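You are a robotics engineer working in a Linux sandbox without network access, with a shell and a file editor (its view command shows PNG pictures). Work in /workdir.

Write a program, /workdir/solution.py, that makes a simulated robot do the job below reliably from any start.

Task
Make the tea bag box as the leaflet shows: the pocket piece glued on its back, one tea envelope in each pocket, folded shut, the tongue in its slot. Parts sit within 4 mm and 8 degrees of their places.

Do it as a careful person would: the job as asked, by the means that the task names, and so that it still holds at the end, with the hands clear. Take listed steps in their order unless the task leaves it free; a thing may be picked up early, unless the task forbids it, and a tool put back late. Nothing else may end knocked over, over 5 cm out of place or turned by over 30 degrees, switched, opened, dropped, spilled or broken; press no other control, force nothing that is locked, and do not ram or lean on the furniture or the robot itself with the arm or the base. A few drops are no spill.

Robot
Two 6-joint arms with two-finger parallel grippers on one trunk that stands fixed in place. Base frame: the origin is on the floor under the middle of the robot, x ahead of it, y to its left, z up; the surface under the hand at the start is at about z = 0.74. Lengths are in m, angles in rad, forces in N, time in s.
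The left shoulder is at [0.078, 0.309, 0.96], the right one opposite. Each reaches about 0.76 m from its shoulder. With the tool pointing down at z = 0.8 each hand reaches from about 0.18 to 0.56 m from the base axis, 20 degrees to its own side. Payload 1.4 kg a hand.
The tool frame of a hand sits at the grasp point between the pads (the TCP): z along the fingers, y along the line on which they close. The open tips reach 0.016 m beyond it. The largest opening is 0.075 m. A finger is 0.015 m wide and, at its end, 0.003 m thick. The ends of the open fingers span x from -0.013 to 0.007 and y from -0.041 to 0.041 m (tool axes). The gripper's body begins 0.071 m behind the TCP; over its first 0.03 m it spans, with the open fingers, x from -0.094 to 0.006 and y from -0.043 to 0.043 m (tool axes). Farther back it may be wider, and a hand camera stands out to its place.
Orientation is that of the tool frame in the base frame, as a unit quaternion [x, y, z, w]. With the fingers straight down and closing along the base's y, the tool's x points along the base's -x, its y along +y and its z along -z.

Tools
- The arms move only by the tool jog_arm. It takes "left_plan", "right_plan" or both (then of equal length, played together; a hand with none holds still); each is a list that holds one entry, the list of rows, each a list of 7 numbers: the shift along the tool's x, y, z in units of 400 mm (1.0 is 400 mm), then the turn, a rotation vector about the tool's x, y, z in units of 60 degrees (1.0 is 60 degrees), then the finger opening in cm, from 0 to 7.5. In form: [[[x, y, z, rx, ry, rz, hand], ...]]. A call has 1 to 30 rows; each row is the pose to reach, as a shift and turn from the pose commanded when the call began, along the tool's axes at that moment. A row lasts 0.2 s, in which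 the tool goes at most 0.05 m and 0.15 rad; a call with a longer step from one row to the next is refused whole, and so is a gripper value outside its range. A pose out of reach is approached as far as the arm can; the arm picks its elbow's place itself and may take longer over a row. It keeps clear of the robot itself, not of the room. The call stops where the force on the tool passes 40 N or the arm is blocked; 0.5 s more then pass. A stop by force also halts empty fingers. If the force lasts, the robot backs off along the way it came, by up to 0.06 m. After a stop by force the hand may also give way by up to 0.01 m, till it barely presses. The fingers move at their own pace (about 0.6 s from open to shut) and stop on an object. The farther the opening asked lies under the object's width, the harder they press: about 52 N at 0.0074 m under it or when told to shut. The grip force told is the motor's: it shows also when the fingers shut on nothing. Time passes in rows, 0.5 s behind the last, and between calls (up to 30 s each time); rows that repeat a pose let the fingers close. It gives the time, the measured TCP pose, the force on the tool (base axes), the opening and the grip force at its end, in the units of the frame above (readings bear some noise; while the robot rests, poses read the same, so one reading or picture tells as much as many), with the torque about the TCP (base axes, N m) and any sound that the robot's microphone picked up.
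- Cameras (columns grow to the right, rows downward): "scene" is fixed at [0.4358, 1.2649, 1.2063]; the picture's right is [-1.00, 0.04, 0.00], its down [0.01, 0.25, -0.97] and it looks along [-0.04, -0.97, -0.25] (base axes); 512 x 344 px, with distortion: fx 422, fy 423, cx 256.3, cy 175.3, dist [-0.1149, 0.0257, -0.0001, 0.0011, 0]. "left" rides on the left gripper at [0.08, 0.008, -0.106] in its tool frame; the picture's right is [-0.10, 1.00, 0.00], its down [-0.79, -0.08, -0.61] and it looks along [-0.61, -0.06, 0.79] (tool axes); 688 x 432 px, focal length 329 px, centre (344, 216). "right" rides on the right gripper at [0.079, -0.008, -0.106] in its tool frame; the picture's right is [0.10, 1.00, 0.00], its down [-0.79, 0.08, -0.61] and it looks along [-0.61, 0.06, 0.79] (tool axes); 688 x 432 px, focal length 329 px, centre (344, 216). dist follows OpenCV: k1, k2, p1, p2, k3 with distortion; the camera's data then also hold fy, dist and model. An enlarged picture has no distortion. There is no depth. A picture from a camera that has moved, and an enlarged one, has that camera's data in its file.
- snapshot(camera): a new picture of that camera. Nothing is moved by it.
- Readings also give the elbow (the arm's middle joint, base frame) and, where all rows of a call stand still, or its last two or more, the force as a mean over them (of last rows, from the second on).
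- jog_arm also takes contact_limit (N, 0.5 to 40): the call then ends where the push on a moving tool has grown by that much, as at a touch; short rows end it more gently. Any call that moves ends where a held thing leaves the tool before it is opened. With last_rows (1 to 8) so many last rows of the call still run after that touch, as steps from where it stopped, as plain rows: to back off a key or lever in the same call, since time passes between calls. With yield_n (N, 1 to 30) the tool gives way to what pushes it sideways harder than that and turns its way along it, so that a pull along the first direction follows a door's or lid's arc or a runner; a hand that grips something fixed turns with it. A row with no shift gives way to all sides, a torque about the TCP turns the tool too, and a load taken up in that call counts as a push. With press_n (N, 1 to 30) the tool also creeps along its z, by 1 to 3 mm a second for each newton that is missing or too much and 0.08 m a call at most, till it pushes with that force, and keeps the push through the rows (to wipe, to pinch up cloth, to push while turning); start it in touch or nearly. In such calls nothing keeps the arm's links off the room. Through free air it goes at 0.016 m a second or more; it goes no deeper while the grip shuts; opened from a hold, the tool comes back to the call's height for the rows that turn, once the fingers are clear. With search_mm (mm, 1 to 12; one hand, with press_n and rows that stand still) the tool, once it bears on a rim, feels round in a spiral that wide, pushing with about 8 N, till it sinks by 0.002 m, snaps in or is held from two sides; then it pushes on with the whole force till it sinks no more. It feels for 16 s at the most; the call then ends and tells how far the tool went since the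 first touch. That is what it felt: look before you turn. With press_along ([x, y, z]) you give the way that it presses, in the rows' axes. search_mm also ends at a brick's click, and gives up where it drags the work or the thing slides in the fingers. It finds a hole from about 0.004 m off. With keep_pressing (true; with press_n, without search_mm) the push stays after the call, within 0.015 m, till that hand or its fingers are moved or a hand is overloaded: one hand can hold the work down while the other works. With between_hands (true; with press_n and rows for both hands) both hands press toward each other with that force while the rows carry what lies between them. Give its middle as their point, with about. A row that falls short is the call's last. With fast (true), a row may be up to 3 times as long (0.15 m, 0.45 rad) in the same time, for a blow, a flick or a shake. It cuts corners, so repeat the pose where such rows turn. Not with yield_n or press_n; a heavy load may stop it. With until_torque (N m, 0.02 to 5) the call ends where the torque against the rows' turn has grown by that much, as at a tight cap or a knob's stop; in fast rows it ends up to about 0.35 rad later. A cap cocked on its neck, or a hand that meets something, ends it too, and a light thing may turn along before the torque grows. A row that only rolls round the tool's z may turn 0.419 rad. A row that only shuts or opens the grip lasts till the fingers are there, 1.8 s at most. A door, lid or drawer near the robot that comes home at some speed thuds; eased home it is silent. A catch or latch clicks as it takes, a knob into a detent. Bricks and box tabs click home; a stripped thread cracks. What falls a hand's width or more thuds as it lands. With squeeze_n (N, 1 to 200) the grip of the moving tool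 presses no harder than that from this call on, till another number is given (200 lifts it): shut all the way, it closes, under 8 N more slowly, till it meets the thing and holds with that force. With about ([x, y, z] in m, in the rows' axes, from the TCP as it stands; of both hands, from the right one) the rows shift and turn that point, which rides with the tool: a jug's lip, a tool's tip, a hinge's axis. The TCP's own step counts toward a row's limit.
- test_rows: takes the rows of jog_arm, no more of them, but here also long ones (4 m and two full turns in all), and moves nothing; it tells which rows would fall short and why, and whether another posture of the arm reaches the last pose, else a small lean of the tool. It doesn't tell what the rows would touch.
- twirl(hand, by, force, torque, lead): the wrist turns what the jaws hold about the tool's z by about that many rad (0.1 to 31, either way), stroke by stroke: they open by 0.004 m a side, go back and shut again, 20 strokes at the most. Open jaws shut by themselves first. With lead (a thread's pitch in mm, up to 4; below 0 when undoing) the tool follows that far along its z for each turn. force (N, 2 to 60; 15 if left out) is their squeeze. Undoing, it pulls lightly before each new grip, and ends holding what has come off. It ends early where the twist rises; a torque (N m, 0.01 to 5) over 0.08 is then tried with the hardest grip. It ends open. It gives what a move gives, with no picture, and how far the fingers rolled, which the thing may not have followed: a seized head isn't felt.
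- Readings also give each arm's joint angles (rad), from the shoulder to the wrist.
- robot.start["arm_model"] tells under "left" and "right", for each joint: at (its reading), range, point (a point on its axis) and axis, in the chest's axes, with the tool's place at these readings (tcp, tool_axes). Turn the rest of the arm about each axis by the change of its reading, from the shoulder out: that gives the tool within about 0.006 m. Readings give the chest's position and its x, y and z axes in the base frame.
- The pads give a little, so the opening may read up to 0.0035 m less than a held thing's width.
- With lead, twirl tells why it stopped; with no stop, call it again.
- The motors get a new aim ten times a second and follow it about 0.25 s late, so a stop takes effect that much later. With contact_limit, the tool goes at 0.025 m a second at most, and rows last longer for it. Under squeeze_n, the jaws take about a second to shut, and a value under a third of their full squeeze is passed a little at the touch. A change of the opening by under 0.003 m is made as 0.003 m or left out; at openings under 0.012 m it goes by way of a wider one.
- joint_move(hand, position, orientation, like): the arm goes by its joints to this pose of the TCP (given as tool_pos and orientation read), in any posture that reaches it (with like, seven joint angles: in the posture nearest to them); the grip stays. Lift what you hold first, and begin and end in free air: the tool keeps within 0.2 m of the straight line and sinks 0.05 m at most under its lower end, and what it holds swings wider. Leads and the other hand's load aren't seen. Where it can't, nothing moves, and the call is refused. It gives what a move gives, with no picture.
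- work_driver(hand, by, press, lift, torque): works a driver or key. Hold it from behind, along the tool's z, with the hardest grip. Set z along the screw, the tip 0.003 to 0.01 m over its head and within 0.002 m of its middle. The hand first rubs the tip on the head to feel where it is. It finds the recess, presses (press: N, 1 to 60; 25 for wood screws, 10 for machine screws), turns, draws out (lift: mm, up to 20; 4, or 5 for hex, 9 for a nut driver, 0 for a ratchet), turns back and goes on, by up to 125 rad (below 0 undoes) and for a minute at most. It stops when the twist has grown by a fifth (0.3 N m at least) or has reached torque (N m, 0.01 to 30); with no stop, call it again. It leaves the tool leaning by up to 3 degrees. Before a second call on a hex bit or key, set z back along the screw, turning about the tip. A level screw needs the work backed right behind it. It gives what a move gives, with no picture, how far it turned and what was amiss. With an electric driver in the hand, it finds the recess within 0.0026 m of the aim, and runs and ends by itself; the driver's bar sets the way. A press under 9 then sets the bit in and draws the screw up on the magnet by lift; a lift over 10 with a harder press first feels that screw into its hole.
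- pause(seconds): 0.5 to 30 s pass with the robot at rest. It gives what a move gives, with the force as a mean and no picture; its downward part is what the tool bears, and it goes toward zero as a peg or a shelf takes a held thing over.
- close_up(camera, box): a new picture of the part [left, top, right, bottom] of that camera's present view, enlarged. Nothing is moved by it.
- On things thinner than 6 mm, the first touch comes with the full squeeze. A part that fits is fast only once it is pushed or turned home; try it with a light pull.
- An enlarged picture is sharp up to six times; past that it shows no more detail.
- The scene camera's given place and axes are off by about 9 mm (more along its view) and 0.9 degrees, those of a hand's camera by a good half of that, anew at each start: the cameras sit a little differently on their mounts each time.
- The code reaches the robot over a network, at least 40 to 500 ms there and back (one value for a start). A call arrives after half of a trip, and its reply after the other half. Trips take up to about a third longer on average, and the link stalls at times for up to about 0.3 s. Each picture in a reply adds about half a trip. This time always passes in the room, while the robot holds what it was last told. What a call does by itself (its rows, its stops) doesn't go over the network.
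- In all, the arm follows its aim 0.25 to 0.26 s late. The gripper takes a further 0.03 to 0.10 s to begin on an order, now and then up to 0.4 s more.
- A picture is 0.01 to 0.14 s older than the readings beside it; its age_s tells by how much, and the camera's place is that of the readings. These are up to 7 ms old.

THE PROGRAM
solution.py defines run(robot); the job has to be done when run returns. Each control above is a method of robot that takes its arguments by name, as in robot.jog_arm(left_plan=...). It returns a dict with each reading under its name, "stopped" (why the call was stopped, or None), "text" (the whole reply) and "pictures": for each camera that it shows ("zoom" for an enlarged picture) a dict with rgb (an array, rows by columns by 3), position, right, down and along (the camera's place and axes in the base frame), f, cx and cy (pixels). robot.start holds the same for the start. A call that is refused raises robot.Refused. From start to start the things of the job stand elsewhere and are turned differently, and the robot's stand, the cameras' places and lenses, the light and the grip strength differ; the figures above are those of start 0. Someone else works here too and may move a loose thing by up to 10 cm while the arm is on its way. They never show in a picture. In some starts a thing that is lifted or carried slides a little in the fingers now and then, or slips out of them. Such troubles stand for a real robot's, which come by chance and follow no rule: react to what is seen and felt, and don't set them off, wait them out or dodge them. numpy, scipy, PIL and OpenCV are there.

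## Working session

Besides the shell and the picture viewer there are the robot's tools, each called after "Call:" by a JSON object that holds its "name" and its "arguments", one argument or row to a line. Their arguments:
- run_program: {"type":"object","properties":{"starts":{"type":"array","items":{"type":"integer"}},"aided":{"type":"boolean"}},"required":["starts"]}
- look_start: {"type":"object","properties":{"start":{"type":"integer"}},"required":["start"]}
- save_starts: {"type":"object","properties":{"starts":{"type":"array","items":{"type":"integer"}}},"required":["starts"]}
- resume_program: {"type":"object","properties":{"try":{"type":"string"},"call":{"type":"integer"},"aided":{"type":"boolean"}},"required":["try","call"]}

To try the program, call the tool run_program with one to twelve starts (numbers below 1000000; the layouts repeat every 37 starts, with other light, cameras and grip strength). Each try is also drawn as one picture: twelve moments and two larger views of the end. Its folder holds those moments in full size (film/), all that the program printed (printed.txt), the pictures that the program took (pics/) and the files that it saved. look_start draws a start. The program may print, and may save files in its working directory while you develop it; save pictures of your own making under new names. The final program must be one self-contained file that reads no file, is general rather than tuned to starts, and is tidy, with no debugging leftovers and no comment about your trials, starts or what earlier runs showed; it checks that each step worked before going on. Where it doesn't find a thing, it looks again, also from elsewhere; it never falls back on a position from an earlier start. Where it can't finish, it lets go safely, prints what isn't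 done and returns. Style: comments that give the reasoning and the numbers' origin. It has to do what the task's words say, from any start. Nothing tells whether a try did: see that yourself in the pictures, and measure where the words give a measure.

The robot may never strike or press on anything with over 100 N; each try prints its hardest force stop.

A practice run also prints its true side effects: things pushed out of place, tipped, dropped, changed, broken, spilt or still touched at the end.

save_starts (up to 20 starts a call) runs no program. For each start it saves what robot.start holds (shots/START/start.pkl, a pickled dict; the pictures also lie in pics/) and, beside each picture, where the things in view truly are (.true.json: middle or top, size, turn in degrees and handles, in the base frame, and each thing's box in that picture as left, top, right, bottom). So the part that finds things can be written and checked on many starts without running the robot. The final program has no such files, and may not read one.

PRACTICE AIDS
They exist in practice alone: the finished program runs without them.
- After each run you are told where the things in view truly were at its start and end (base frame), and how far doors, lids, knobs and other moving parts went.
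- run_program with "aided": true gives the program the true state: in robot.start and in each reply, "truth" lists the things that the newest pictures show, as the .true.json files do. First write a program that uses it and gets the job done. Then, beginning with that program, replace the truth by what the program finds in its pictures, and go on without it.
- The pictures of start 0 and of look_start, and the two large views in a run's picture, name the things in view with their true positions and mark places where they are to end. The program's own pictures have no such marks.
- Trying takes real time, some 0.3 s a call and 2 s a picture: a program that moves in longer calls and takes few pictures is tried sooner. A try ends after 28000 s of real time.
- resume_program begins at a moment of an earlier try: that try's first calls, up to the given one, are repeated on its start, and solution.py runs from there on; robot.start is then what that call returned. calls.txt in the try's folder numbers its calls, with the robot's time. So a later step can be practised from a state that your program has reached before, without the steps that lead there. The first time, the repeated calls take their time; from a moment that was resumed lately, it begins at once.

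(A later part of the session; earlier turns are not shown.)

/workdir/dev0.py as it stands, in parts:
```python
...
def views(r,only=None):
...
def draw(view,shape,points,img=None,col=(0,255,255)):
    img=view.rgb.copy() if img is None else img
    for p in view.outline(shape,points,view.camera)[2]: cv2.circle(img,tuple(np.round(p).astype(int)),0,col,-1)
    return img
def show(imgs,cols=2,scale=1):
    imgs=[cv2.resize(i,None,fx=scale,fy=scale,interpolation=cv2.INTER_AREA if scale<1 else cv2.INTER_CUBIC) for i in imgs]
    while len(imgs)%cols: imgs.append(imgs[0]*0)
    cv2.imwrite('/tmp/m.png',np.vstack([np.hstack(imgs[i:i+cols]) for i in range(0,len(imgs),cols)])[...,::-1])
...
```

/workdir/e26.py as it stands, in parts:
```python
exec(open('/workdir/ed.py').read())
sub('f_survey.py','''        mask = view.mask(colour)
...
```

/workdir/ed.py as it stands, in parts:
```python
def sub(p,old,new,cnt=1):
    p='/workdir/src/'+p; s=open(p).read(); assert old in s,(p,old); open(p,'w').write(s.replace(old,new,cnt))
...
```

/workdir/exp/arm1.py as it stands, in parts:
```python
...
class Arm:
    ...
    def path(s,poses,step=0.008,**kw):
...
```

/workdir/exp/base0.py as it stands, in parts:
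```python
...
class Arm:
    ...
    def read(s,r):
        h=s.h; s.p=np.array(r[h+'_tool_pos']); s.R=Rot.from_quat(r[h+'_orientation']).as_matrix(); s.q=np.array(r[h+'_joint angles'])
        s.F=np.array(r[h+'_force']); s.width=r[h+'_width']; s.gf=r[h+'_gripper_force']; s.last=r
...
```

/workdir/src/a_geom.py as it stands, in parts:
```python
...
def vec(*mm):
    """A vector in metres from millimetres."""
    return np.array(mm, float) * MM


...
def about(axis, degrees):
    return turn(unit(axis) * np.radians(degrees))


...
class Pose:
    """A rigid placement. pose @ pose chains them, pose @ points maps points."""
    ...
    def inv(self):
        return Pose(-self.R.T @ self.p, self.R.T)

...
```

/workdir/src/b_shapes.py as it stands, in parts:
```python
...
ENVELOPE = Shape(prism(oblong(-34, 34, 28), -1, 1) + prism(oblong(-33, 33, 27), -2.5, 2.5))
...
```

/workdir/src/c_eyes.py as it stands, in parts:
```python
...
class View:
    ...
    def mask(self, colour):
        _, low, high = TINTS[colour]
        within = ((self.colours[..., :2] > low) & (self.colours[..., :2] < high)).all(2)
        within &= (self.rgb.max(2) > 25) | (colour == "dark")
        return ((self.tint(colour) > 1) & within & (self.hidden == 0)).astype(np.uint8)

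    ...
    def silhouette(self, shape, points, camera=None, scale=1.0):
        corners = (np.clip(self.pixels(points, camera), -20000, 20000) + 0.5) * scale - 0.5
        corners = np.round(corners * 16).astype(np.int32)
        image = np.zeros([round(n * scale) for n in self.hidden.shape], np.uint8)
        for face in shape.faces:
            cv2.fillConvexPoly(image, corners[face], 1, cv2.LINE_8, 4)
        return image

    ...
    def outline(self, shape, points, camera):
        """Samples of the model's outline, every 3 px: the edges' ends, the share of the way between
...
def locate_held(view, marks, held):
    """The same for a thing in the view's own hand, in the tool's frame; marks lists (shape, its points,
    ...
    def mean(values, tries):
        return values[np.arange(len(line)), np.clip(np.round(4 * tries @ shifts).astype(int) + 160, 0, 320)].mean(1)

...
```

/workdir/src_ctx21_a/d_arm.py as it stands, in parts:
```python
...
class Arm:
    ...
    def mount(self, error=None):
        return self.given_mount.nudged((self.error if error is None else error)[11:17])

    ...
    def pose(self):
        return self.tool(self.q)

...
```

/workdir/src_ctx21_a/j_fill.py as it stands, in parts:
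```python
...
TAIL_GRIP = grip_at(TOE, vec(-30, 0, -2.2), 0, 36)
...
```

```bash
cd /workdir && ls runs/132_start116 runs/132_start116/pics | head -20; grep -n -E "^ *(69[0-7]|80[5-8]|88[6-8]) " runs/132_start116/calls.txt | cut -c1-150; ls runs/132_start116/pics | grep -E "^0?(69[0-9]|70[0-9]|80[0-9]|79[0-9])_" 
```

```text
runs/132_start116:
calls.txt
ck_s1.pkl
ck_s2.pkl
ck_s3.pkl
ck_s4.pkl
ck_s5.pkl
ck_s6.pkl
film
film.png
log.pkl
out.txt
pics
printed.txt
solution.py

runs/132_start116/pics:
000_left.json
000_left.png
000_right.json
690:690 916.0 s jog_arm
691:691 917.1 s jog_arm
692:692 918.2 s jog_arm
693:693 919.4 s jog_arm
694:694 920.6 s pause
695:695 920.9 s snapshot
696:696 922.5 s jog_arm
697:697 924.5 s jog_arm
805:805 1053.9 s jog_arm
806:806 1055.1 s pause
807:807 1055.3 s snapshot
808:808 1056.9 s jog_arm
886:886 1153.5 s jog_arm
887:887 1154.7 s pause
888:888 1154.9 s snapshot
690_right.json
690_right.png
696_right.json
696_right.png
791_right.json
791_right.png
799_right.json
799_right.png
```

```bash
cd /workdir && ls runs/132_start116/pics/*.png | sed -n '/6[5-9][0-9]_/p;/7[0-9][0-9]_/p;/80[0-9]_/p' | xargs -n1 basename | tr '\n' ' '; cat mont.py | head -30; python3 mont.py 2 688 0 runs/132_start116/pics/690_right.png runs/132_start116/pics/696_right.png runs/132_start116/pics/791_right.png runs/132_start116/pics/799_right.png
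```

```text
655_right.png 661_right.png 670_right.png 681_right.png 687_right.png 690_right.png 696_right.png 716_right.png 727_right.png 733_right.png 737_right.png 750_right.png 759_right.png 771_right.png 782_right.png 787_right.png 791_right.png 799_right.png import sys,glob
from PIL import Image, ImageDraw
# usage: mont.py cols width rot files...  -> /tmp/m.png ; rot applies to hand-camera pictures (688 wide)
cols,w,rot=int(sys.argv[1]),int(sys.argv[2]),int(sys.argv[3])
ims=[(f,Image.open(f).convert('RGB')) for f in sys.argv[4:]]
ims=[(f,(i.rotate(rot,expand=True) if i.width!=512 and 'film' not in f else i).resize((w,int(i.height*w/i.width)),Image.LANCZOS)) for f,i in ims]
h=max(i.height for f,i in ims)
M=Image.new('RGB',(w*cols,h*((len(ims)+cols-1)//cols)))
for k,(f,i) in enumerate(ims):
    ImageDraw.Draw(i).text((3,3),f.split('/')[-1][:-4],fill=(255,255,0))
    M.paste(i,((k%cols)*w,(k//cols)*h))
M.save('/tmp/m.png')
```

View /tmp/m.png

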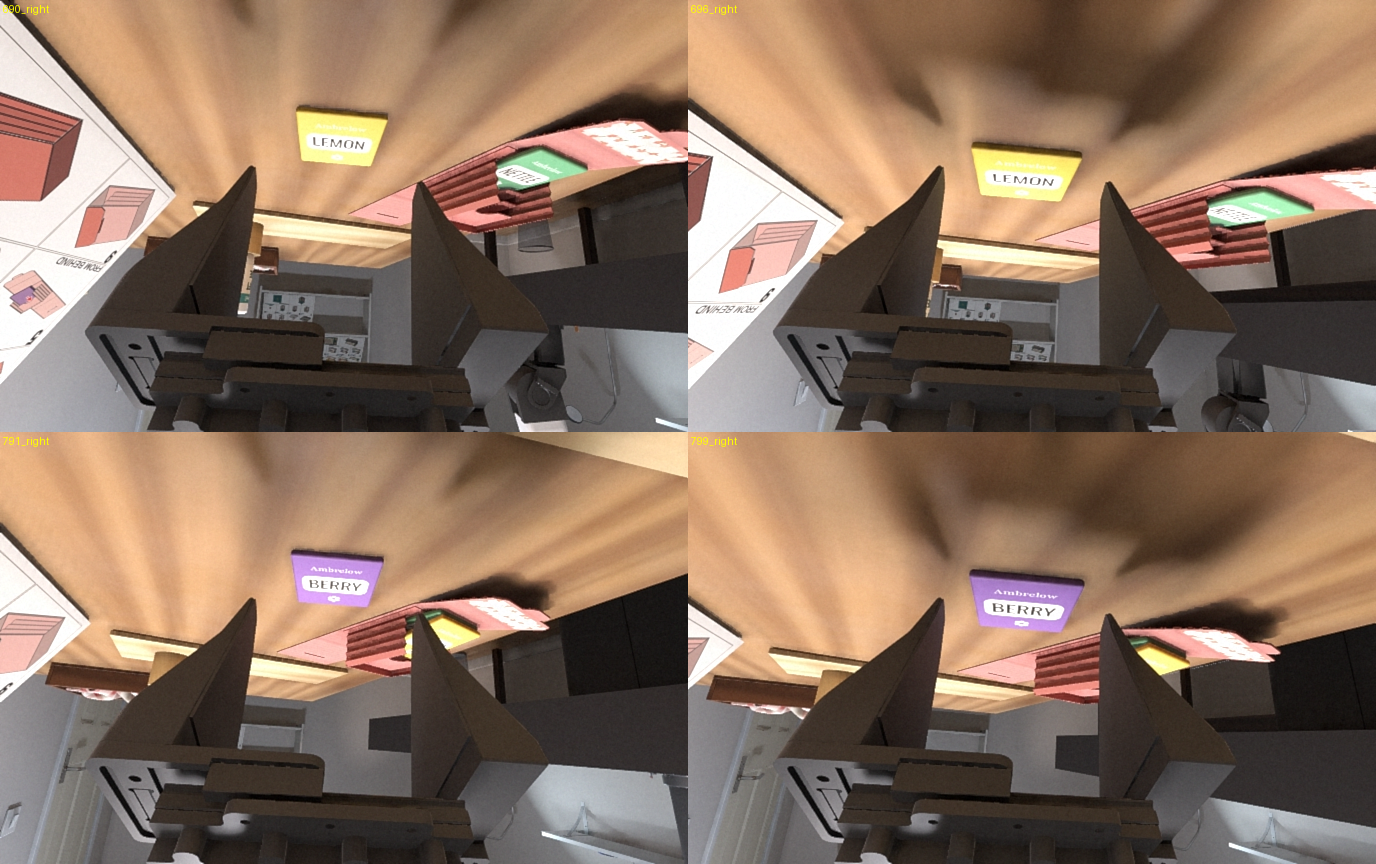

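```bash
cd /workdir && ./o 132_start116 230 | awk '{n=substr($1,2)+0} n>=640 && n<=697'; grep -n "def look_past" -A32 src/*.py | cut -d- -f3- | head -90; grep -n "def check_held" -A28 src/g_handle.py src/f_survey.py | cut -d- -f3-
```

```text
#655 t877   table at 738.4582 [ 0.1 -1.7 6.1]
#658 t882   shut on yellow 54.2 0.0556 7.5 [-0.8 -0.8 3.1]
#662 t886   held yellow 0.7554 ([-13.    0.3  34.9] mm, [  -0.1 -129.9   -0. ] deg) [6.83 0.31 4.23] [-0.07 13.61 -0.08]
#672 t897   hover 0.0269 1.1251 [-0.52 -0.99 0.74]
#678 t903   hover 0.0 2.0566 [-0.2 2.05 -0.36]
#682 t906   hover 0.0 1.0384 [-0.37 0.97 -0.66]
#682 t906 box=[319.  27. 741.]/162.0/0 envelope=[311.   1. 746.]/162.0/2 envelope=[304. -15. 772.]/162.0/5 envelope=[ 426. -220.  782.]/-80.0/90
#695 t921   depth 6.7928 box=[322.  34. 741.]/162.0/0 envelope=[314.   8. 746.]/162.0/2 envelope=[312.   6. 764.]/162.0/9 envelope=[ 426. -220.  782.]/-80.0/90
#695 t921   roof yellow 0.0
#697 t924 box=[322.  34. 741.]/162.0/0 envelope=[314.   8. 746.]/162.0/2 envelope=[312.   6. 758.]/162.0/10 envelope=[ 426. -220.  782.]/-80.0/90
#697 t924 DONE put the yellow envelope in box=[322.  34. 741.]/162.0/0 piece=[321.  35. 759.]/162.0/0 envelope=[314.   8. 746.]/162.0/2 envelope=[312.   6. 758.]/162.0/10 envelope=[ 426. -220.  782.]/-80.0/90 glue=[540. 258. 814.]
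#697 t924 == checkpoint s6
src/g_handle.py:147:    def look_past(self, name, other):
        """One picture for both a held thing and what it is brought to. Returns how far either was off."""
        view = self.look(self.arms[self.held[name][0]])
        slid = self.check_held(name, view)
        return max(slid, self.sight(self.past(view, name), other))

    def tool_for(self, name, pose):
        """The tool's pose that puts the held thing at a pose."""
        return pose @ self.held[name][1].inv()

    def let_go(self, name, pose, rise=0.06):
        """Open, note the thing at this pose and draw the hand back along its fingers."""
        arm = self.arms[self.held.pop(name)[0]]
        arm.fingers(7.5)
        arm.load = np.zeros((0, 3))
        self.put(name, pose)
        for away in (arm.goal @ back(rise), arm.goal.shifted(Z * rise), arm.goal @ back(rise / 2)):
            if arm.room(away) > 0:
                arm.go(away, step=0.012)
                break

    def lay_down(self, name, aim, taker, next_grips, any_grips):
        """Lay a held thing on its back, on a free spot near aim where the taker can take it again by one of
        next_grips, or else by one of any_grips. If it was taken upright, the wrist can seldom turn the whole
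        right angle, so the thing is set aslant on its lower edge and pressed flat, turning between the pads."""
        hand, held = self.held[name]
        arm, points = self.arms[hand], self.whole(name)
        edge, footprint = np.array([points[:, 0].max(), 0, points[:, 2].min()]), dotted(points)
        pads = TIP - Z * 0.009

        def way(flat, tilt):
            """The tool keeps its angle while the pads go down in an arc; they stop above the table."""
            start = self.tool_for(name, flat @ hinged(edge, tilt))
src/g_handle.py:127:    def check_held(self, name, view=None):
        """Measure how a thing sits in the fingers now. Returns how far it has slid."""
        hand, before = self.held[name]
        arm, points = self.arms[hand], self.whole(name)
        view = view or self.look(arm)
        if not self.has_slid(name, view):
            return 0.0
        held, share = locate_held(view, self.marks(name), before)
        note("  held", name, share, held, held.minus(before)[:3] / MM, np.degrees(held.minus(before)[3:]))  # DEV
        if share < 0.4:
            raise Trouble(f"the {name} is not to be made out in the hand")
        self.held[name], self.pictured[name], arm.load = (hand, held), view, held @ dotted(points)
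        return np.linalg.norm(held @ points - before @ points, axis=1).max()

    def past(self, view, name):
        """A picture with a held thing left out."""
        for shape, points, _ in self.marks(name):
            view = view.without(shape, self.held[name][1] @ points, view.arm.mount())
        return view

    def look_past(self, name, other):
        """One picture for both a held thing and what it is brought to. Returns how far either was off."""
        view = self.look(self.arms[self.held[name][0]])
        slid = self.check_held(name, view)
        return max(slid, self.sight(self.past(view, name), other))

    def tool_for(self, name, pose):
        """The tool's pose that puts the held thing at a pose."""
        return pose @ self.held[name][1].inv()
```

```bash
cd /workdir && sed -n 1,200p dev0.py | head -80; grep -n "def locate_held" -A25 src/c_eyes.py; grep -n "def has_slid" -A16 src/g_handle.py
```

```text
# offline helpers
import pickle,json,glob,sys,os
OFFLINE=1
for f in sorted(glob.glob('/workdir/src/[a-y]_*.py')): exec(compile(open(f).read(),f,'exec'),globals())
_cwd=os.getcwd(); os.chdir('/tmp'); exec(open('/workdir/devkit.py').read()); os.chdir(_cwd)
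def note(*a): print(*[(' '.join(str(x).split()) if isinstance(x,np.ndarray) else round(float(x),4) if isinstance(x,(float,np.floating)) else x) for x in a])
class Fake:
    def __init__(s,st): s.start=st
def truth(s):
    T={}
    for f in glob.glob(f'/workdir/shots/{s}/pics/*.true.json'):
        d=json.load(open(f)); d=d['things'] if isinstance(d,dict) else d
        for t in d: T[t['name']+str(np.round(t['centre'][0],2)) if 'envelope' in t['name'] else t['name']]=t
    return T
def pic(f):
    c=json.load(open(f[:-4]+'.json')); c['rgb']=cv2.imread(f)[...,::-1].copy(); return c
def rundir(r): return sorted(glob.glob(f'/workdir/runs/{r}*'),key=len)[0]
def views(r,only=None):
    "call number -> View, with the arm as it was then"
    d=rundir(r); lg=pickle.load(open(d+'/log.pkl','rb')); out={}
    files=sorted((f for f in glob.glob(d+'/pics/*.png') if f.endswith(('left.png','right.png','zoom.png')) and '/000_' not in f),key=lambda f:int(os.path.basename(f).split('_')[0]))
    poss=np.array([json.load(open(f[:-4]+'.json'))['position'] for f in files]); k=0; last=None
    for v in lg['views']:
        d=np.linalg.norm(poss-v['pos'],axis=1); d[:k]+=1e-6; k=int(np.argmin(d)); f=files[k]; k+=1
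        def make(v=v,f=f,whole=None):
            a=Arm.__new__(Arm); a.chain=Chain(lg['model'],v['hand']); vars(a).update(dec(v["arm"])); w=View(a,pic(f),whole); w.truth=v['truth']; w.file=f; return w
        if not v.get('zoom'): last=make
        if only and v['n'] not in only: continue
        out[v['n']]=make(whole=last() if v.get('zoom') else None)
    return out
def job_at(r,tag): return restore(globals().get('Job',Bench),None,pickle.load(open(rundir(r)+f'/ck_{tag}.pkl','rb')))
def draw(view,shape,points,img=None,col=(0,255,255)):
    img=view.rgb.copy() if img is None else img
    for p in view.outline(shape,points,view.camera)[2]: cv2.circle(img,tuple(np.round(p).astype(int)),0,col,-1)
    return img
def show(imgs,cols=2,scale=1):
    imgs=[cv2.resize(i,None,fx=scale,fy=scale,interpolation=cv2.INTER_AREA if scale<1 else cv2.INTER_CUBIC) for i in imgs]
    while len(imgs)%cols: imgs.append(imgs[0]*0)
    cv2.imwrite('/tmp/m.png',np.vstack([np.hstack(imgs[i:i+cols]) for i in range(0,len(imgs),cols)])[...,::-1])
def fake(s):
    "a job whose things are where they truly are at start s"
    st=pickle.load(open(f'/workdir/shots/{s}/start.pkl','rb')); T=truth(s); job=Job(Fake(st))
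    def P(t,z,R=np.eye(3),d=0): return Pose((*t['centre'][:2],z),about(Z,t['yaw']+d)@R)
    job.put('box',P(T['tea bag box'],.7415,d=-90))
    g=T['glue board']; G=P(g,.74,d=90); r=T['sachet board']; K=P(r,.74,d=90)
    job.put('piece',G@Pose(vec(-57.6+18,0,52.5),about(Z,180)@UPRIGHT)); job.put('bottle',Pose(G@vec(85,0,20)))
    for n,u in(('green',90),('purple',0),('yellow',-90)): job.put(n,K@Pose(vec(u,0,42),about(Z,180)@UPRIGHT))
    job.note_boards(); job.edge=(G.p[0]+K.p[0])/2-.205; return job
def raw_view(job,f):
    "a View of a picture of a final-build run (no calibration)"
    p=pic(f); a=job.arms['left' if 'left' in os.path.basename(f) else 'right']
    cam=Pose(p['position'],Rotation.from_matrix(np.transpose([p['right'],p['down'],p['along']])).as_matrix())
    a.q=a.chain.inverse(cam@a.given_mount.inv())[0]; return View(a,p)
226:def locate_held(view, marks, held):
227-    """The same for a thing in the view's own hand, in the tool's frame; marks lists (shape, its points,
228-    colour). Between the pads it can slide along x and z and turn about y: such changes are tried."""
229-    camera, best = view.arm.mount(), (0.0, held)
230-    for dx, dz, dr in [(0, 0, 0), (0, 0.012, 0), (0.012, 0, 0), (-0.012, 0, 0), (0, 0, 0.3), (0, 0, -0.3), (0, 0, 0.6), (0, 0, -0.6)]:
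231-        start = Pose(TIP + (dx, 0, dz), turn(Y * dr)) @ Pose(-TIP) @ held
232-        sights = [(view, shape, colour, lambda x, points=points: (Pose().nudged(x) @ start @ points, camera))
233-                  for shape, points, colour in marks]
234-        x, shares = fit(sights, (0.005, 0.001, 0.005, 0.01, 0.1, 0.01), ROUGH)
235-        pose, score = Pose().nudged(x) @ start, shares.mean()
236-        if marks[0][0] is ENVELOPE:         # its label's edge can pass for its own: its colour must not run on
237-            drawn = cv2.dilate(view.silhouette(ENVELOPE, pose @ ENVELOPE.points, camera), np.ones((5, 5), np.uint8)) > 0
238-            labels = cv2.connectedComponents(view.mask(marks[0][2]))[1]
239-            blob = np.isin(labels, labels[drawn]) & (labels > 0)
240-            score -= 2 * np.sum(blob & ~drawn) / max(blob.sum(), 1)
241-        best = max(best, (score - 0.05 * (best[0] > 0), pose), key=lambda entry: entry[0])
242-        if best[0] > 0.75:
243-            break
244-    return best[1], best[0]
245-
246-
247-def visible_edges(view, shape, points):
248-    """Samples of the shape's edges, every 4 px, that none of its own faces hide: the edges' ends and the share of the way."""
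249-    counts = 1 + (np.linalg.norm(np.diff(view.pixels(points)[shape.edges], axis=1)[:, 0], axis=1) / 4).astype(int)
250-    ends, share = np.repeat(shape.edges, counts, 0), np.concatenate([(np.arange(n) + 0.5) / n for n in counts])
251-    eye, pixels = view.camera.p, view.pixels(along(points, ends, share))
119:    def has_slid(self, name, view):
120-        """Whether a held thing sits otherwise than when it was last measured."""
121-        hand, held = self.held[name]
122-        arm, (shape, points, _) = self.arms[hand], self.marks(name)[0]
123-        if not arm.gripping:
124-            raise Trouble(f"the {name} has slipped out")
125-        return name not in self.pictured or not unmoved(self.pictured[name], view, view.silhouette(shape, held @ points, arm.mount()))
126-
127-    def check_held(self, name, view=None):
128-        """Measure how a thing sits in the fingers now. Returns how far it has slid."""
129-        hand, before = self.held[name]
130-        arm, points = self.arms[hand], self.whole(name)
131-        view = view or self.look(arm)
132-        if not self.has_slid(name, view):
133-            return 0.0
134-        held, share = locate_held(view, self.marks(name), before)
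135-        note("  held", name, share, held, held.minus(before)[:3] / MM, np.degrees(held.minus(before)[3:]))  # DEV
```

```bash
cd /workdir && cat > t1.py <<'E'
exec(open('/workdir/dev0.py').read())
V=views('132_start116',[662,682,695,762])
print({k:v.file[-14:] for k,v in V.items()})
ims=[]
est=Pose(vec(-13,0.3,34.9),about(Y,-129.9))
nom=TAIL_GRIP.inv()
print(nom)
for k,v in V.items():
    im=draw(v,ENVELOPE,v.arm.pose@Pose()@ENVELOPE.points*0+0) if 0 else v.rgb.copy()
    cam=v.arm.mount()
    for pose,col in((est,(0,255,255)),(nom,(255,0,255))):
        for p in v.outline(ENVELOPE,pose@ENVELOPE.points,cam)[2]: cv2.circle(im,tuple(np.round(p).astype(int)),0,col,-1)
    ims.append(im[40:330,160:540])
show(ims,2,1.8)
E
python3 t1.py
```

```text
{662: '/716_right.png', 682: '/737_right.png', 695: '/750_right.png', 762: '/819_right.png'}
([-18.6   0.   31.9] mm, [  -0. -144.   -0.] deg)
```

View /tmp/m.png

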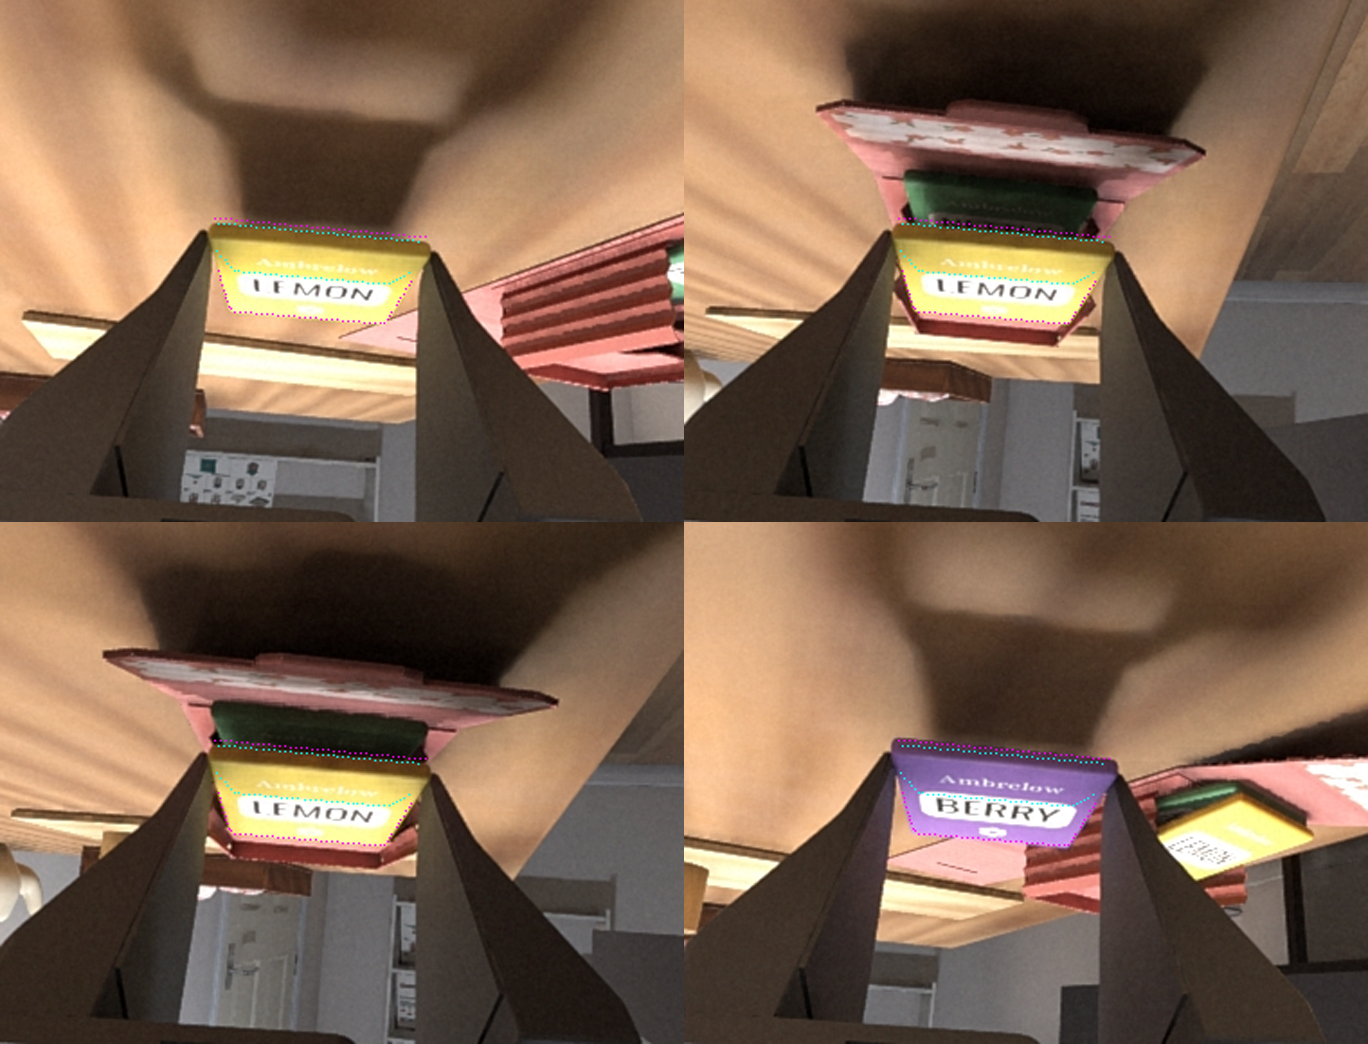

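```bash
cd /workdir && sed -n 1,125p src/c_eyes.py; cat > t1.py <<'E'
exec(open('/workdir/dev0.py').read())
V=views('132_start116',[662,682])
ims=[]
for k,v in V.items():
    m=v.mask('yellow')
    ims+= [v.rgb[130:260,250:440], np.repeat((m>0)[130:260,250:440,None],3,2).astype(np.uint8)*255]
    print(v.rgb[215:222:2,330:350:8], v.rgb[228:232:2,330:350:8])
show(ims,2,3)
E
python3 t1.py | head -40
```

```text
# ------------------------------------------------------------------------------------------------
# Seeing. Each thing is told from the table by a ratio of colours, which shadows and exposure leave
# alone, and is located by fitting its model's outline to the edges of that ratio.
# ------------------------------------------------------------------------------------------------
# A colour is log(R/G), log(B/G) and -log(G), less the table's. In the first two, card lies near
# (0.14, 0.23) and up to (0.6, 0.1) in its own shade, the envelopes near (-0.6, -0.1), (0, -0.6) and
# (0.1, 0.7), and white near (-0.3, 0.3). For each tint: weights that give 1 about halfway from the
# table, and bounds on the first two.
TINTS = {"card": ((3.7, 3.7, 0), (-0.03, -1), (2, 0.45)), "green": ((-3, 0, 0), (-2, -0.45), (0, 0.15)),
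         "yellow": ((0, -3.3, 0), (-0.3, -2), (0.2, 0)), "purple": ((0, 2.4, 0), (-0.08, 0.47), (0.45, 2)),
         "white": ((-2.7, 2.7, 0), (-2, 0.1), (-0.1, 1)), "pale": ((-1.2, 5.5, 0), (-2, 0.1), (0, 1)),
         "dark": ((0, 0, 1.1), (-2, -2), (2, 2))}
TINTS["face"] = TINTS["card"]       # but its edges are sought where it darkens: the card's cut edges are nearly black


class View:
    """A hand camera's picture with the joint readings and the finger opening that go with it. An enlarged
    picture takes the table's colour from the whole one."""

    def __init__(self, arm, picture, whole=None):
        self.arm, self.q, self.opening = arm, arm.q, arm.width
        self.rgb = np.asarray(picture["rgb"])
        # Pixel centres are whole numbers here; the camera's data count from the picture's corner.
        self.f, self.centre = picture["f"], np.array([picture["cx"], picture["cy"]]) - 0.5
        self.hidden, self.zoom = np.zeros(self.rgb.shape[:2], np.uint8), self.f / whole.f if whole else 1
        for part in (finger_points(1, self.opening), finger_points(-1, self.opening), HAND_BODY):
            self.hide(part, arm.mount(), 2)
        smooth = cv2.GaussianBlur(self.rgb.astype(np.float32), (0, 0), 0.7) + 8
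        logs = np.log(np.dstack([smooth[..., ::2], np.ones_like(self.hidden)]) / smooth[..., 1:2])
        # The table is what lies near (0.28, -0.34).
        wood = logs[(np.abs(logs[..., :2] - (0.32, -0.36)) < (0.12, 0.15)).all(2) & (self.hidden == 0)]
        self.wood = whole.wood if whole else np.median(wood, 0) if len(wood) > 5000 else np.float32((0.28, -0.34, -4.8))
        self.colours = logs - self.wood
        # The same differences without the logarithm: where two colours blur, these mix evenly.
        self.linear = (np.exp(self.colours) - 1) * smooth[..., 1:2]
        self.colours *= 1 + np.clip(smooth[..., 1:2] - 125, 0, 60) / 100        # bright parts are paler

    @property
    def camera(self):
        return self.arm.camera(self.q)

    def hide(self, points, camera=None, margin=0):
        """Leave out what lies behind the convex body with these corners, and a margin (px) round it."""
        camera = camera or self.camera
        points = points[(camera.inv() @ points)[:, 2] > 0.005]
        if len(points) > 2:
            corners = np.clip(self.pixels(points, camera), -20000, 20000).astype(np.int32)
            cv2.fillConvexPoly(self.hidden, cv2.convexHull(corners), 1)
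            cv2.polylines(self.hidden, [cv2.convexHull(corners)], True, 1, round(2 * margin * self.zoom) + 1)

    def pixels(self, points, camera=None):
        d = (camera or self.camera).inv() @ points
        return self.centre + self.f * d[..., :2] / np.maximum(d[..., 2:], 0.002)

    def rays(self, pixels):
        d = (np.asarray(pixels, float) - self.centre) / self.f
        return np.concatenate([d, np.ones_like(d[..., :1])], -1) @ self.camera.R.T

    def on_level(self, pixels, z):
        """Where the lines of sight through these pixels meet a height."""
        rays, eye = self.rays(pixels), self.camera.p
        return eye + rays * (z - eye[2]) / np.minimum(rays[..., 2:], -0.02)

    def tint(self, colour):
        return self.colours @ np.float32(TINTS[colour][0])

    def mask(self, colour):
        _, low, high = TINTS[colour]
        within = ((self.colours[..., :2] > low) & (self.colours[..., :2] < high)).all(2)
        within &= (self.rgb.max(2) > 25) | (colour == "dark")
        return ((self.tint(colour) > 1) & within & (self.hidden == 0)).astype(np.uint8)

    def shown(self, points, camera=None):
        """The share of these points that the picture shows, or would show from another place."""
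        return np.mean(sample(self.hidden, self.pixels(points, camera), 1) == 0)

    def silhouette(self, shape, points, camera=None, scale=1.0):
        corners = (np.clip(self.pixels(points, camera), -20000, 20000) + 0.5) * scale - 0.5
        corners = np.round(corners * 16).astype(np.int32)
        image = np.zeros([round(n * scale) for n in self.hidden.shape], np.uint8)
        for face in shape.faces:
            cv2.fillConvexPoly(image, corners[face], 1, cv2.LINE_8, 4)
        return image

    def without(self, shape, points, camera=None):
        """The same view with a thing left out, and 2 px round it."""
        view, margin = copy.copy(self), np.ones((round(4 * self.zoom) + 3,) * 2, np.uint8)
        view.hidden = self.hidden | cv2.dilate(self.silhouette(shape, points, camera), margin)
        return view

    def outline(self, shape, points, camera):
        """Samples of the model's outline, every 3 px: the edges' ends, the share of the way between
        them, the pixels and the outward normals."""
        ends = shape.edges[np.all((camera.inv() @ points)[shape.edges, 2] > 0.02, axis=1)]
        a, b = self.pixels(points, camera)[ends].transpose(1, 0, 2)
        length = np.linalg.norm(b - a, axis=1)
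        counts = np.clip(np.round(length / 3), 0, 300).astype(int)
        which = np.repeat(np.arange(len(ends)), counts)
        share = (np.arange(len(which)) - np.repeat(np.cumsum(counts) - counts, counts) + 0.5) / counts[which]
        ends, normals = ends[which], (b - a)[which, ::-1] * (1, -1) / length[which, None]
        pixels = self.pixels(along(points, ends, share), camera)
        keep = sample(self.hidden, pixels, 1) == 0
        ends, share, pixels, normals = ends[keep], share[keep], pixels[keep], normals[keep]
        # Drawn three times as large, the silhouette tells to half a pixel which edges bound it.
        drawn = self.silhouette(shape, points, camera, 3.0)
        left, right = (sample(drawn, (pixels + s * normals + 0.5) * 3 - 0.5, 1) for s in (0.5, -0.5))
        keep = np.nonzero(left != right)[0]
        keep = keep[np.unique(np.round(pixels[keep] / 2.5), axis=0, return_index=True)[1]]
        return ends[keep], share[keep], pixels[keep], normals[keep] * np.where(left[keep] > 0, -1, 1)[:, None]

    def edges(self, colour, pixels, normals, reach):
        """How far along each normal the colour falls off most steeply; nan where it doesn't."""
        steps = np.arange(-reach - 4, reach + 4.1, 0.5)
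        line, rows = pixels[:, None] + steps[:, None] * normals[:, None], np.arange(len(pixels))
        linear = self.linear @ np.float32(TINTS[colour][0]) * np.exp(self.wood[2])
        fall, even = (-2 * gaussian_filter1d(map_coordinates(image, [line[..., 1], line[..., 0]], order=1, mode="nearest"),
                                             1.6, axis=1, order=1)
                      for image in (linear if colour == "face" else np.minimum(self.tint(colour), 2.2), linear))
        fall[cv2.dilate(sample(self.hidden, line, 1), np.ones((1, 7), np.uint8)) > 0] = 0
        best = 8 + np.argmax((fall * (1 - 0.5 * (steps / (reach + 3)) ** 2))[:, 8:-8], axis=1)
        found = (fall[rows, best] > 0.15) & (fall[rows, best - 1] > 0) & (fall[rows, best + 1] > 0)
        # In the ratios a dark thing seems a pixel smaller all round; the linear colours put that right.
        best += np.argmax(even[rows[:, None], best[:, None] + np.arange(-3, 4)], axis=1) - 3
[[[254 252 182]
  [255 255 179]
  [253 254 165]]

 [[223 189 125]
  [248 215 145]
  [255 254 174]]

 [[221 168 124]
  [220 164 118]
  [229 180 124]]

 [[224 169 127]
  [228 173 127]
  [240 184 131]]] [[[214 168 132]
  [241 191 148]
  [255 205 159]]

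 [[210 166 134]
  [228 181 140]
  [241 189 146]]]
[[[255 251 178]
  [255 254 167]
  [255 255 161]]

 [[245 189 155]
  [250 208 158]
  [255 244 174]]

 [[255 184 177]
  [255 178 168]
  [250 174 157]]

 [[118  47  39]
  [154  87  80]
  [238 156 152]]] [[[139  73  55]
  [119  49  35]
  [128  51  42]]

 [[255 239 198]
```

View /tmp/m.png

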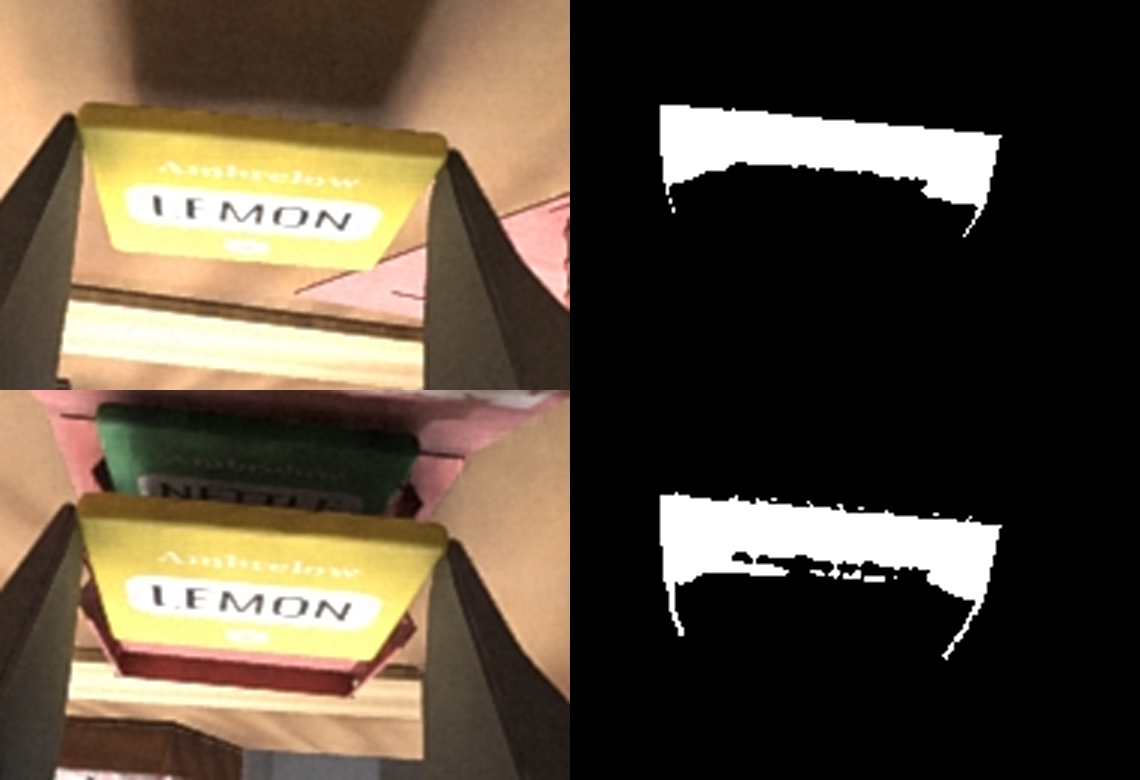

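```bash
cd /workdir && cat > t1.py <<'E'
exec(open('/workdir/dev0.py').read())
import re
rows=[]
runs=[d for d in sorted(glob.glob('/workdir/runs/1[0-3][0-9]_start*')) if os.path.exists(d+'/out.txt') and os.path.exists(d+'/log.pkl')]
keep=[]
for d in runs:
    txt=open(d+'/out.txt').read().split('\n')
    ns=[]
    for l in txt:
        m=re.match(r'#(\d+) t\d+\s+held yellow ([\d.]+) \(\[\s*(\S+)\s+(\S+)\s+(\S+)\s*\] mm, \[\s*(\S+)\s+(\S+)\s+(\S+?)\s*\]',l)
        if m and -160<float(m[7])<-120 and abs(float(m[6]))<10: ns.append((int(m[1]),float(m[2]),float(m[7])))
    if not ns: continue
    try: V=views(os.path.basename(d),[ns[0][0]])
    except Exception as e: print(d,e); continue
    for k,v in V.items():
        sil=v.silhouette(ENVELOPE,TAIL_GRIP.inv()@ENVELOPE.points,v.arm.mount())
        ins=cv2.erode(sil,np.ones((7,7),np.uint8))>0; out=(cv2.dilate(sil,np.ones((15,15),np.uint8))==0)&(v.hidden==0)
        s=cv2.GaussianBlur(v.rgb.astype(np.float32),(0,0),0.7)
        clip=s[...,1]>240
        bi=s[...,2][clip&ins]; bo=s[...,2][clip&out]
        print(os.path.basename(d),ns[0],'mask',round(v.mask('yellow')[ins].mean(),2),'in',len(bi),np.percentile(bi,[5,25,50]).round() if len(bi) else '', 'out',len(bo),np.percentile(bo,[0.5,2,10,50]).round() if len(bo) else '')
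        keep.append((os.path.basename(d),k))
pickle.dump(keep,open('/tmp/yk.pkl','wb'))
E
time python3 t1.py 2>&1 | tail -60
```

```text
102_start36 (544, 0.9457, -143.5) mask 0.67 in 0  out 0 
102_start40 (613, 0.9348, -144.8) mask 0.64 in 0  out 0 
102_start42 (612, 0.9375, -143.0) mask 0.6 in 568 [126. 206. 225.] out 3397 [187. 189. 222. 228.]
102_start46 (560, 0.9333, -143.9) mask 0.67 in 4 [201. 204. 205.] out 76 [216. 217. 220. 228.]
102_start47 (599, 0.8737, -144.7) mask 0.65 in 2 [203. 205. 207.] out 1 [222. 222. 222. 222.]
102_start48 (602, 0.9694, -143.3) mask 0.66 in 0  out 0 
102_start52 (616, 0.9592, -143.5) mask 0.66 in 0  out 0 
102_start54 (668, 0.95, -143.8) mask 0.58 in 298 [182. 202. 212.] out 1259 [181. 185. 205. 213.]
102_start55 (561, 0.9176, -143.5) mask 0.62 in 313 [188. 207. 226.] out 9 [216. 216. 216. 220.]
106_start35 (619, 0.9495, -143.7) mask 0.67 in 0  out 0 
106_start42 (566, 0.9479, -143.6) mask 0.59 in 752 [118. 202. 225.] out 5691 [187. 190. 222. 226.]
106_start74 (767, 0.9362, -144.1) mask 0.52 in 934 [100. 112. 205.] out 2360 [168. 170. 175. 193.]
106_start75 (742, 0.9495, -143.1) mask 0.6 in 0  out 0 
106_start76 (569, 0.9213, -144.2) mask 0.66 in 333 [190. 210. 228.] out 238 [189. 190. 223. 228.]
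106_start78 (594, 0.9368, -143.5) mask 0.64 in 4 [199. 204. 207.] out 20 [225. 226. 228. 230.]
106_start80 (613, 0.8977, -143.7) mask 0.63 in 117 [186. 202. 214.] out 31 [225. 226. 226. 243.]
106_start81 (533, 0.8925, -143.3) mask 0.57 in 246 [204. 221. 230.] out 181 [218. 220. 229. 230.]
115_start72 (517, 0.9213, -143.3) mask 0.52 in 0  out 0 
115_start74 (621, 0.9101, -144.1) mask 0.55 in 1065 [100. 114. 207.] out 1572 [170. 174. 182. 224.]
115_start79 (559, 0.9231, -143.2) mask 0.56 in 1433 [108. 119. 202.] out 5646 [181. 184. 194. 228.]
115_start82 (537, 0.957, -143.6) mask 0.68 in 431 [187. 209. 221.] out 2 [211. 211. 211. 212.]
115_start85 (558, 0.949, -143.6) mask 0.69 in 0  out 0 
115_start86 (621, 0.9247, -143.0) mask 0.59 in 330 [192. 205. 221.] out 3 [205. 205. 205. 205.]
115_start88 (571, 0.8614, -143.9) mask 0.58 in 269 [177. 204. 222.] out 671 [197. 201. 225. 230.]
118_start72 (529, 0.8254, -143.7) mask 0.55 in 0  out 77 [227. 227. 228. 230.]
118_start73 (536, 0.9381, -143.3) mask 0.61 in 533 [187. 211. 226.] out 1633 [196. 206. 219. 226.]
118_start83 (662, 0.9333, -143.2) mask 0.6 in 608 [134. 195. 219.] out 2112 [196. 211. 219. 222.]
118_start84 (547, 0.837, -145.2) mask 0.62 in 485 [113. 201. 217.] out 126 [178. 180. 182. 221.]
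118_start87 (606, 0.907, -143.2) mask 0.55 in 1015 [137. 191. 227.] out 963 [223. 224. 226. 232.]
118_start89 (612, 0.9429, -143.3) mask 0.56 in 1099 [108. 118. 216.] out 2521 [187. 190. 195. 234.]
118_start90 (614, 0.9341, -143.7) mask 0.64 in 0  out 0 
118_start91 (559, 0.8652, -143.2) mask 0.54 in 0  out 0 
118_start92 (521, 0.8864, -143.6) mask 0.55 in 1164 [113. 125. 201.] out 531 [181. 202. 216. 222.]
118_start93 (528, 0.8646, -144.3) mask 0.55 in 1327 [153. 168. 223.] out 11484 [199. 230. 236. 246.]
132_start116 (662, 0.7554, -129.9) mask 0.47 in 1897 [127. 158. 181.] out 17960 [189. 193. 218. 254.]
132_start120 (591, 0.9479, -144.1) mask 0.66 in 0  out 0 
132_start20 (608, 0.9333, -143.4) mask 0.66 in 1 [212. 212. 212.] out 28 [227. 228. 231. 234.]
132_start24 (575, 0.8913, -144.4) mask 0.65 in 42 [191. 201. 211.] out 0 
132_start26 (686, 0.9025, -143.7) mask 0.67 in 565 [189. 210. 221.] out 13 [245. 245. 246. 250.]
132_start28 (911, 0.9474, -143.8) mask 0.66 in 453 [186. 211. 226.] out 725 [189. 193. 222. 234.]
132_start58 (576, 0.9419, -144.2) mask 0.65 in 163 [182. 201. 218.] out 222 [215. 215. 217. 220.]
132_start59 (623, 0.9583, -143.5) mask 0.68 in 0  out 17 [223. 223. 225. 230.]
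132_start62 (559, 0.8586, -144.1) mask 0.66 in 5 [191. 195. 196.] out 0 
132_start66 (535, 0.913, -143.6) mask 0.64 in 0  out 0 
real	0m9.388s
user	0m5.984s
sys	0m0.288s
```

```bash
cd /workdir && cp -r src src_ctx22_a && cat > e27.py <<'E'
exec(open('/workdir/ed.py').read())
sub('c_eyes.py','''        self.colours *= 1 + np.clip(smooth[..., 1:2] - 125, 0, 60) / 100        # bright parts are paler
''','''        self.colours *= 1 + np.clip(smooth[..., 1:2] - 125, 0, 60) / 100        # bright parts are paler
        # Overexposed yellow has its red and green clipped; it still has less blue than wood that is as bright.
        glare = np.clip((smooth[..., 0] - 251) / 8, 0, 1) * np.clip(((smooth[..., 1] - 253) / 100 - logs[..., 1] + self.wood[1]) / 0.06, 0, 1)
        self.colours[..., :2] += glare[..., None] * (np.float32((0, -0.6)) - self.colours[..., :2])
''')
E
python3 e27.py && cat > t1.py <<'E'
exec(open('/workdir/dev0.py').read())
keep=pickle.load(open('/tmp/yk.pkl','rb'))
ims=[]
for r,k in keep:
    v=views(r,[k])[k]
    p,s=locate_held(v,[(ENVELOPE,ENVELOPE.points,'yellow')],TAIL_GRIP.inv())
    sil=v.silhouette(ENVELOPE,p@ENVELOPE.points,v.arm.mount()); m=v.mask('yellow')
    out=(cv2.dilate(sil,np.ones((9,9),np.uint8))==0)
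    print(r,round(s,2),p,'false',m[out].sum())
    if r in('132_start116','118_start93','106_start74','115_start79'):
        ims+=[v.rgb[100:300,200:500], np.repeat(m[100:300,200:500,None],3,2)*255]
show(ims,4,1.15)
E
python3 t1.py
```

```text
102_start36 0.95 ([-19.2  -0.   31. ] mm, [   0.1 -143.6    0.3] deg) false 0
102_start40 0.93 ([-19.6   0.1  32.1] mm, [   0.2 -144.8    0. ] deg) false 0
102_start42 0.92 ([-18.    0.1  30.8] mm, [   0.3 -143.     0.1] deg) false 0
102_start46 0.93 ([-18.7  -0.4  30.6] mm, [   0.3 -143.9    0.5] deg) false 0
102_start47 0.89 ([-19.3   0.5  31.6] mm, [  -0.2 -144.6   -0. ] deg) false 0
102_start48 0.95 ([-19.    0.3  31.4] mm, [  -0.1 -143.4   -0. ] deg) false 102
102_start52 0.97 ([-20.1   0.1  32.3] mm, [   0.1 -143.5    0. ] deg) false 0
102_start54 0.97 ([-19.6  -0.7  29.6] mm, [   0.6 -143.8   -0. ] deg) false 8
102_start55 0.92 ([-19.1   0.3  31.6] mm, [  -0.  -143.5    0.2] deg) false 1
106_start35 0.95 ([-18.4  -0.3  31.7] mm, [   0.5 -143.7    0.3] deg) false 6
106_start42 0.95 ([-18.9   0.3  31.1] mm, [   0.1 -143.6    0.2] deg) false 0
106_start74 0.94 ([-17.7   0.2  29.5] mm, [   0.  -144.2    0.4] deg) false 1
106_start75 0.95 ([-17.    0.1  28.9] mm, [   0.  -143.1    0.5] deg) false 13
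106_start76 0.93 ([-18.5   0.3  30.1] mm, [  -0.3 -144.3    0. ] deg) false 0
106_start78 0.95 ([-20.6   0.4  32.6] mm, [  -0.1 -143.5   -0.1] deg) false 0
106_start80 0.91 ([-17.4   0.4  29.6] mm, [  -0.3 -143.8    0.2] deg) false 0
106_start81 0.88 ([-17.3   0.7  28.4] mm, [  -0.4 -143.2    0.1] deg) false 9
115_start72 0.93 ([-17.5  -0.1  30.5] mm, [  -0.2 -143.3   -0.2] deg) false 0
115_start74 0.88 ([-18.7   0.2  30.8] mm, [   0.2 -144.1    0.6] deg) false 0
115_start79 0.93 ([-17.2   0.1  30.9] mm, [   0.4 -143.2    0.1] deg) false 10
115_start82 0.96 ([-17.8   0.3  29.1] mm, [  -0.1 -143.6    0.1] deg) false 157
115_start85 0.96 ([-18.7   0.6  31.2] mm, [  -0.8 -143.7   -0.3] deg) false 168
115_start86 0.93 ([-18.6   0.5  30.9] mm, [  -0.4 -143.     0.1] deg) false 125
115_start88 0.86 ([-19.    0.6  31.4] mm, [  -0.6 -143.9    0. ] deg) false 5
118_start72 0.83 ([-19.6  -0.1  31.5] mm, [   0.1 -143.7   -0. ] deg) false 0
118_start73 0.92 ([-18.9   0.3  31.3] mm, [  -0.3 -143.3   -0.2] deg) false 0
118_start83 0.86 ([-17.9   0.9  29.6] mm, [  -0.3 -143.    -0. ] deg) false 1
118_start84 0.83 ([-22.6  -0.2  34.6] mm, [   0.2 -145.2    0.1] deg) false 56
118_start87 0.79 ([-18.1   0.2  31.4] mm, [  -0.6 -142.7   -0.1] deg) false 35
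118_start89 0.92 ([-16.8   0.4  29.8] mm, [  -0.1 -143.3    0.3] deg) false 0
118_start90 0.92 ([-18.2   0.1  30.7] mm, [   0.  -143.7   -0.1] deg) false 0
118_start91 0.88 ([-17.3   0.5  29.6] mm, [  -0.4 -143.2   -0. ] deg) false 0
118_start92 0.87 ([-19.6   0.   31.4] mm, [   0.1 -143.5   -0.1] deg) false 189
118_start93 0.88 ([-20.9  -0.3  32.1] mm, [   0.5 -144.1    0.2] deg) false 18
132_start116 0.93 ([-19.1  -0.   30.8] mm, [   0.  -143.7   -0.1] deg) false 0
132_start120 0.93 ([-20.4  -0.3  31.9] mm, [   0.5 -144.1   -0.1] deg) false 0
132_start20 0.94 ([-17.4   0.4  29.3] mm, [  -0.2 -143.4    0.1] deg) false 0
132_start24 0.91 ([-20.3   0.1  33.1] mm, [   0.3 -144.5    0. ] deg) false 0
132_start26 0.9 ([-17.7  -0.2  30.2] mm, [  -0.1 -143.6    0. ] deg) false 252
132_start28 0.96 ([-18.4   0.6  29.9] mm, [  -0.1 -143.8    0.1] deg) false 0
132_start58 0.95 ([-18.5   0.3  30.2] mm, [  -0.2 -144.3    0.1] deg) false 3
132_start59 0.97 ([-18.5   0.7  30.9] mm, [  -0.6 -143.5    0.1] deg) false 0
132_start62 0.86 ([-19.   -0.1  31.8] mm, [   0.4 -144.1   -0.1] deg) false 2
132_start66 0.92 ([-17.4   0.3  29.3] mm, [   0.1 -143.6    0.4] deg) false 0
```

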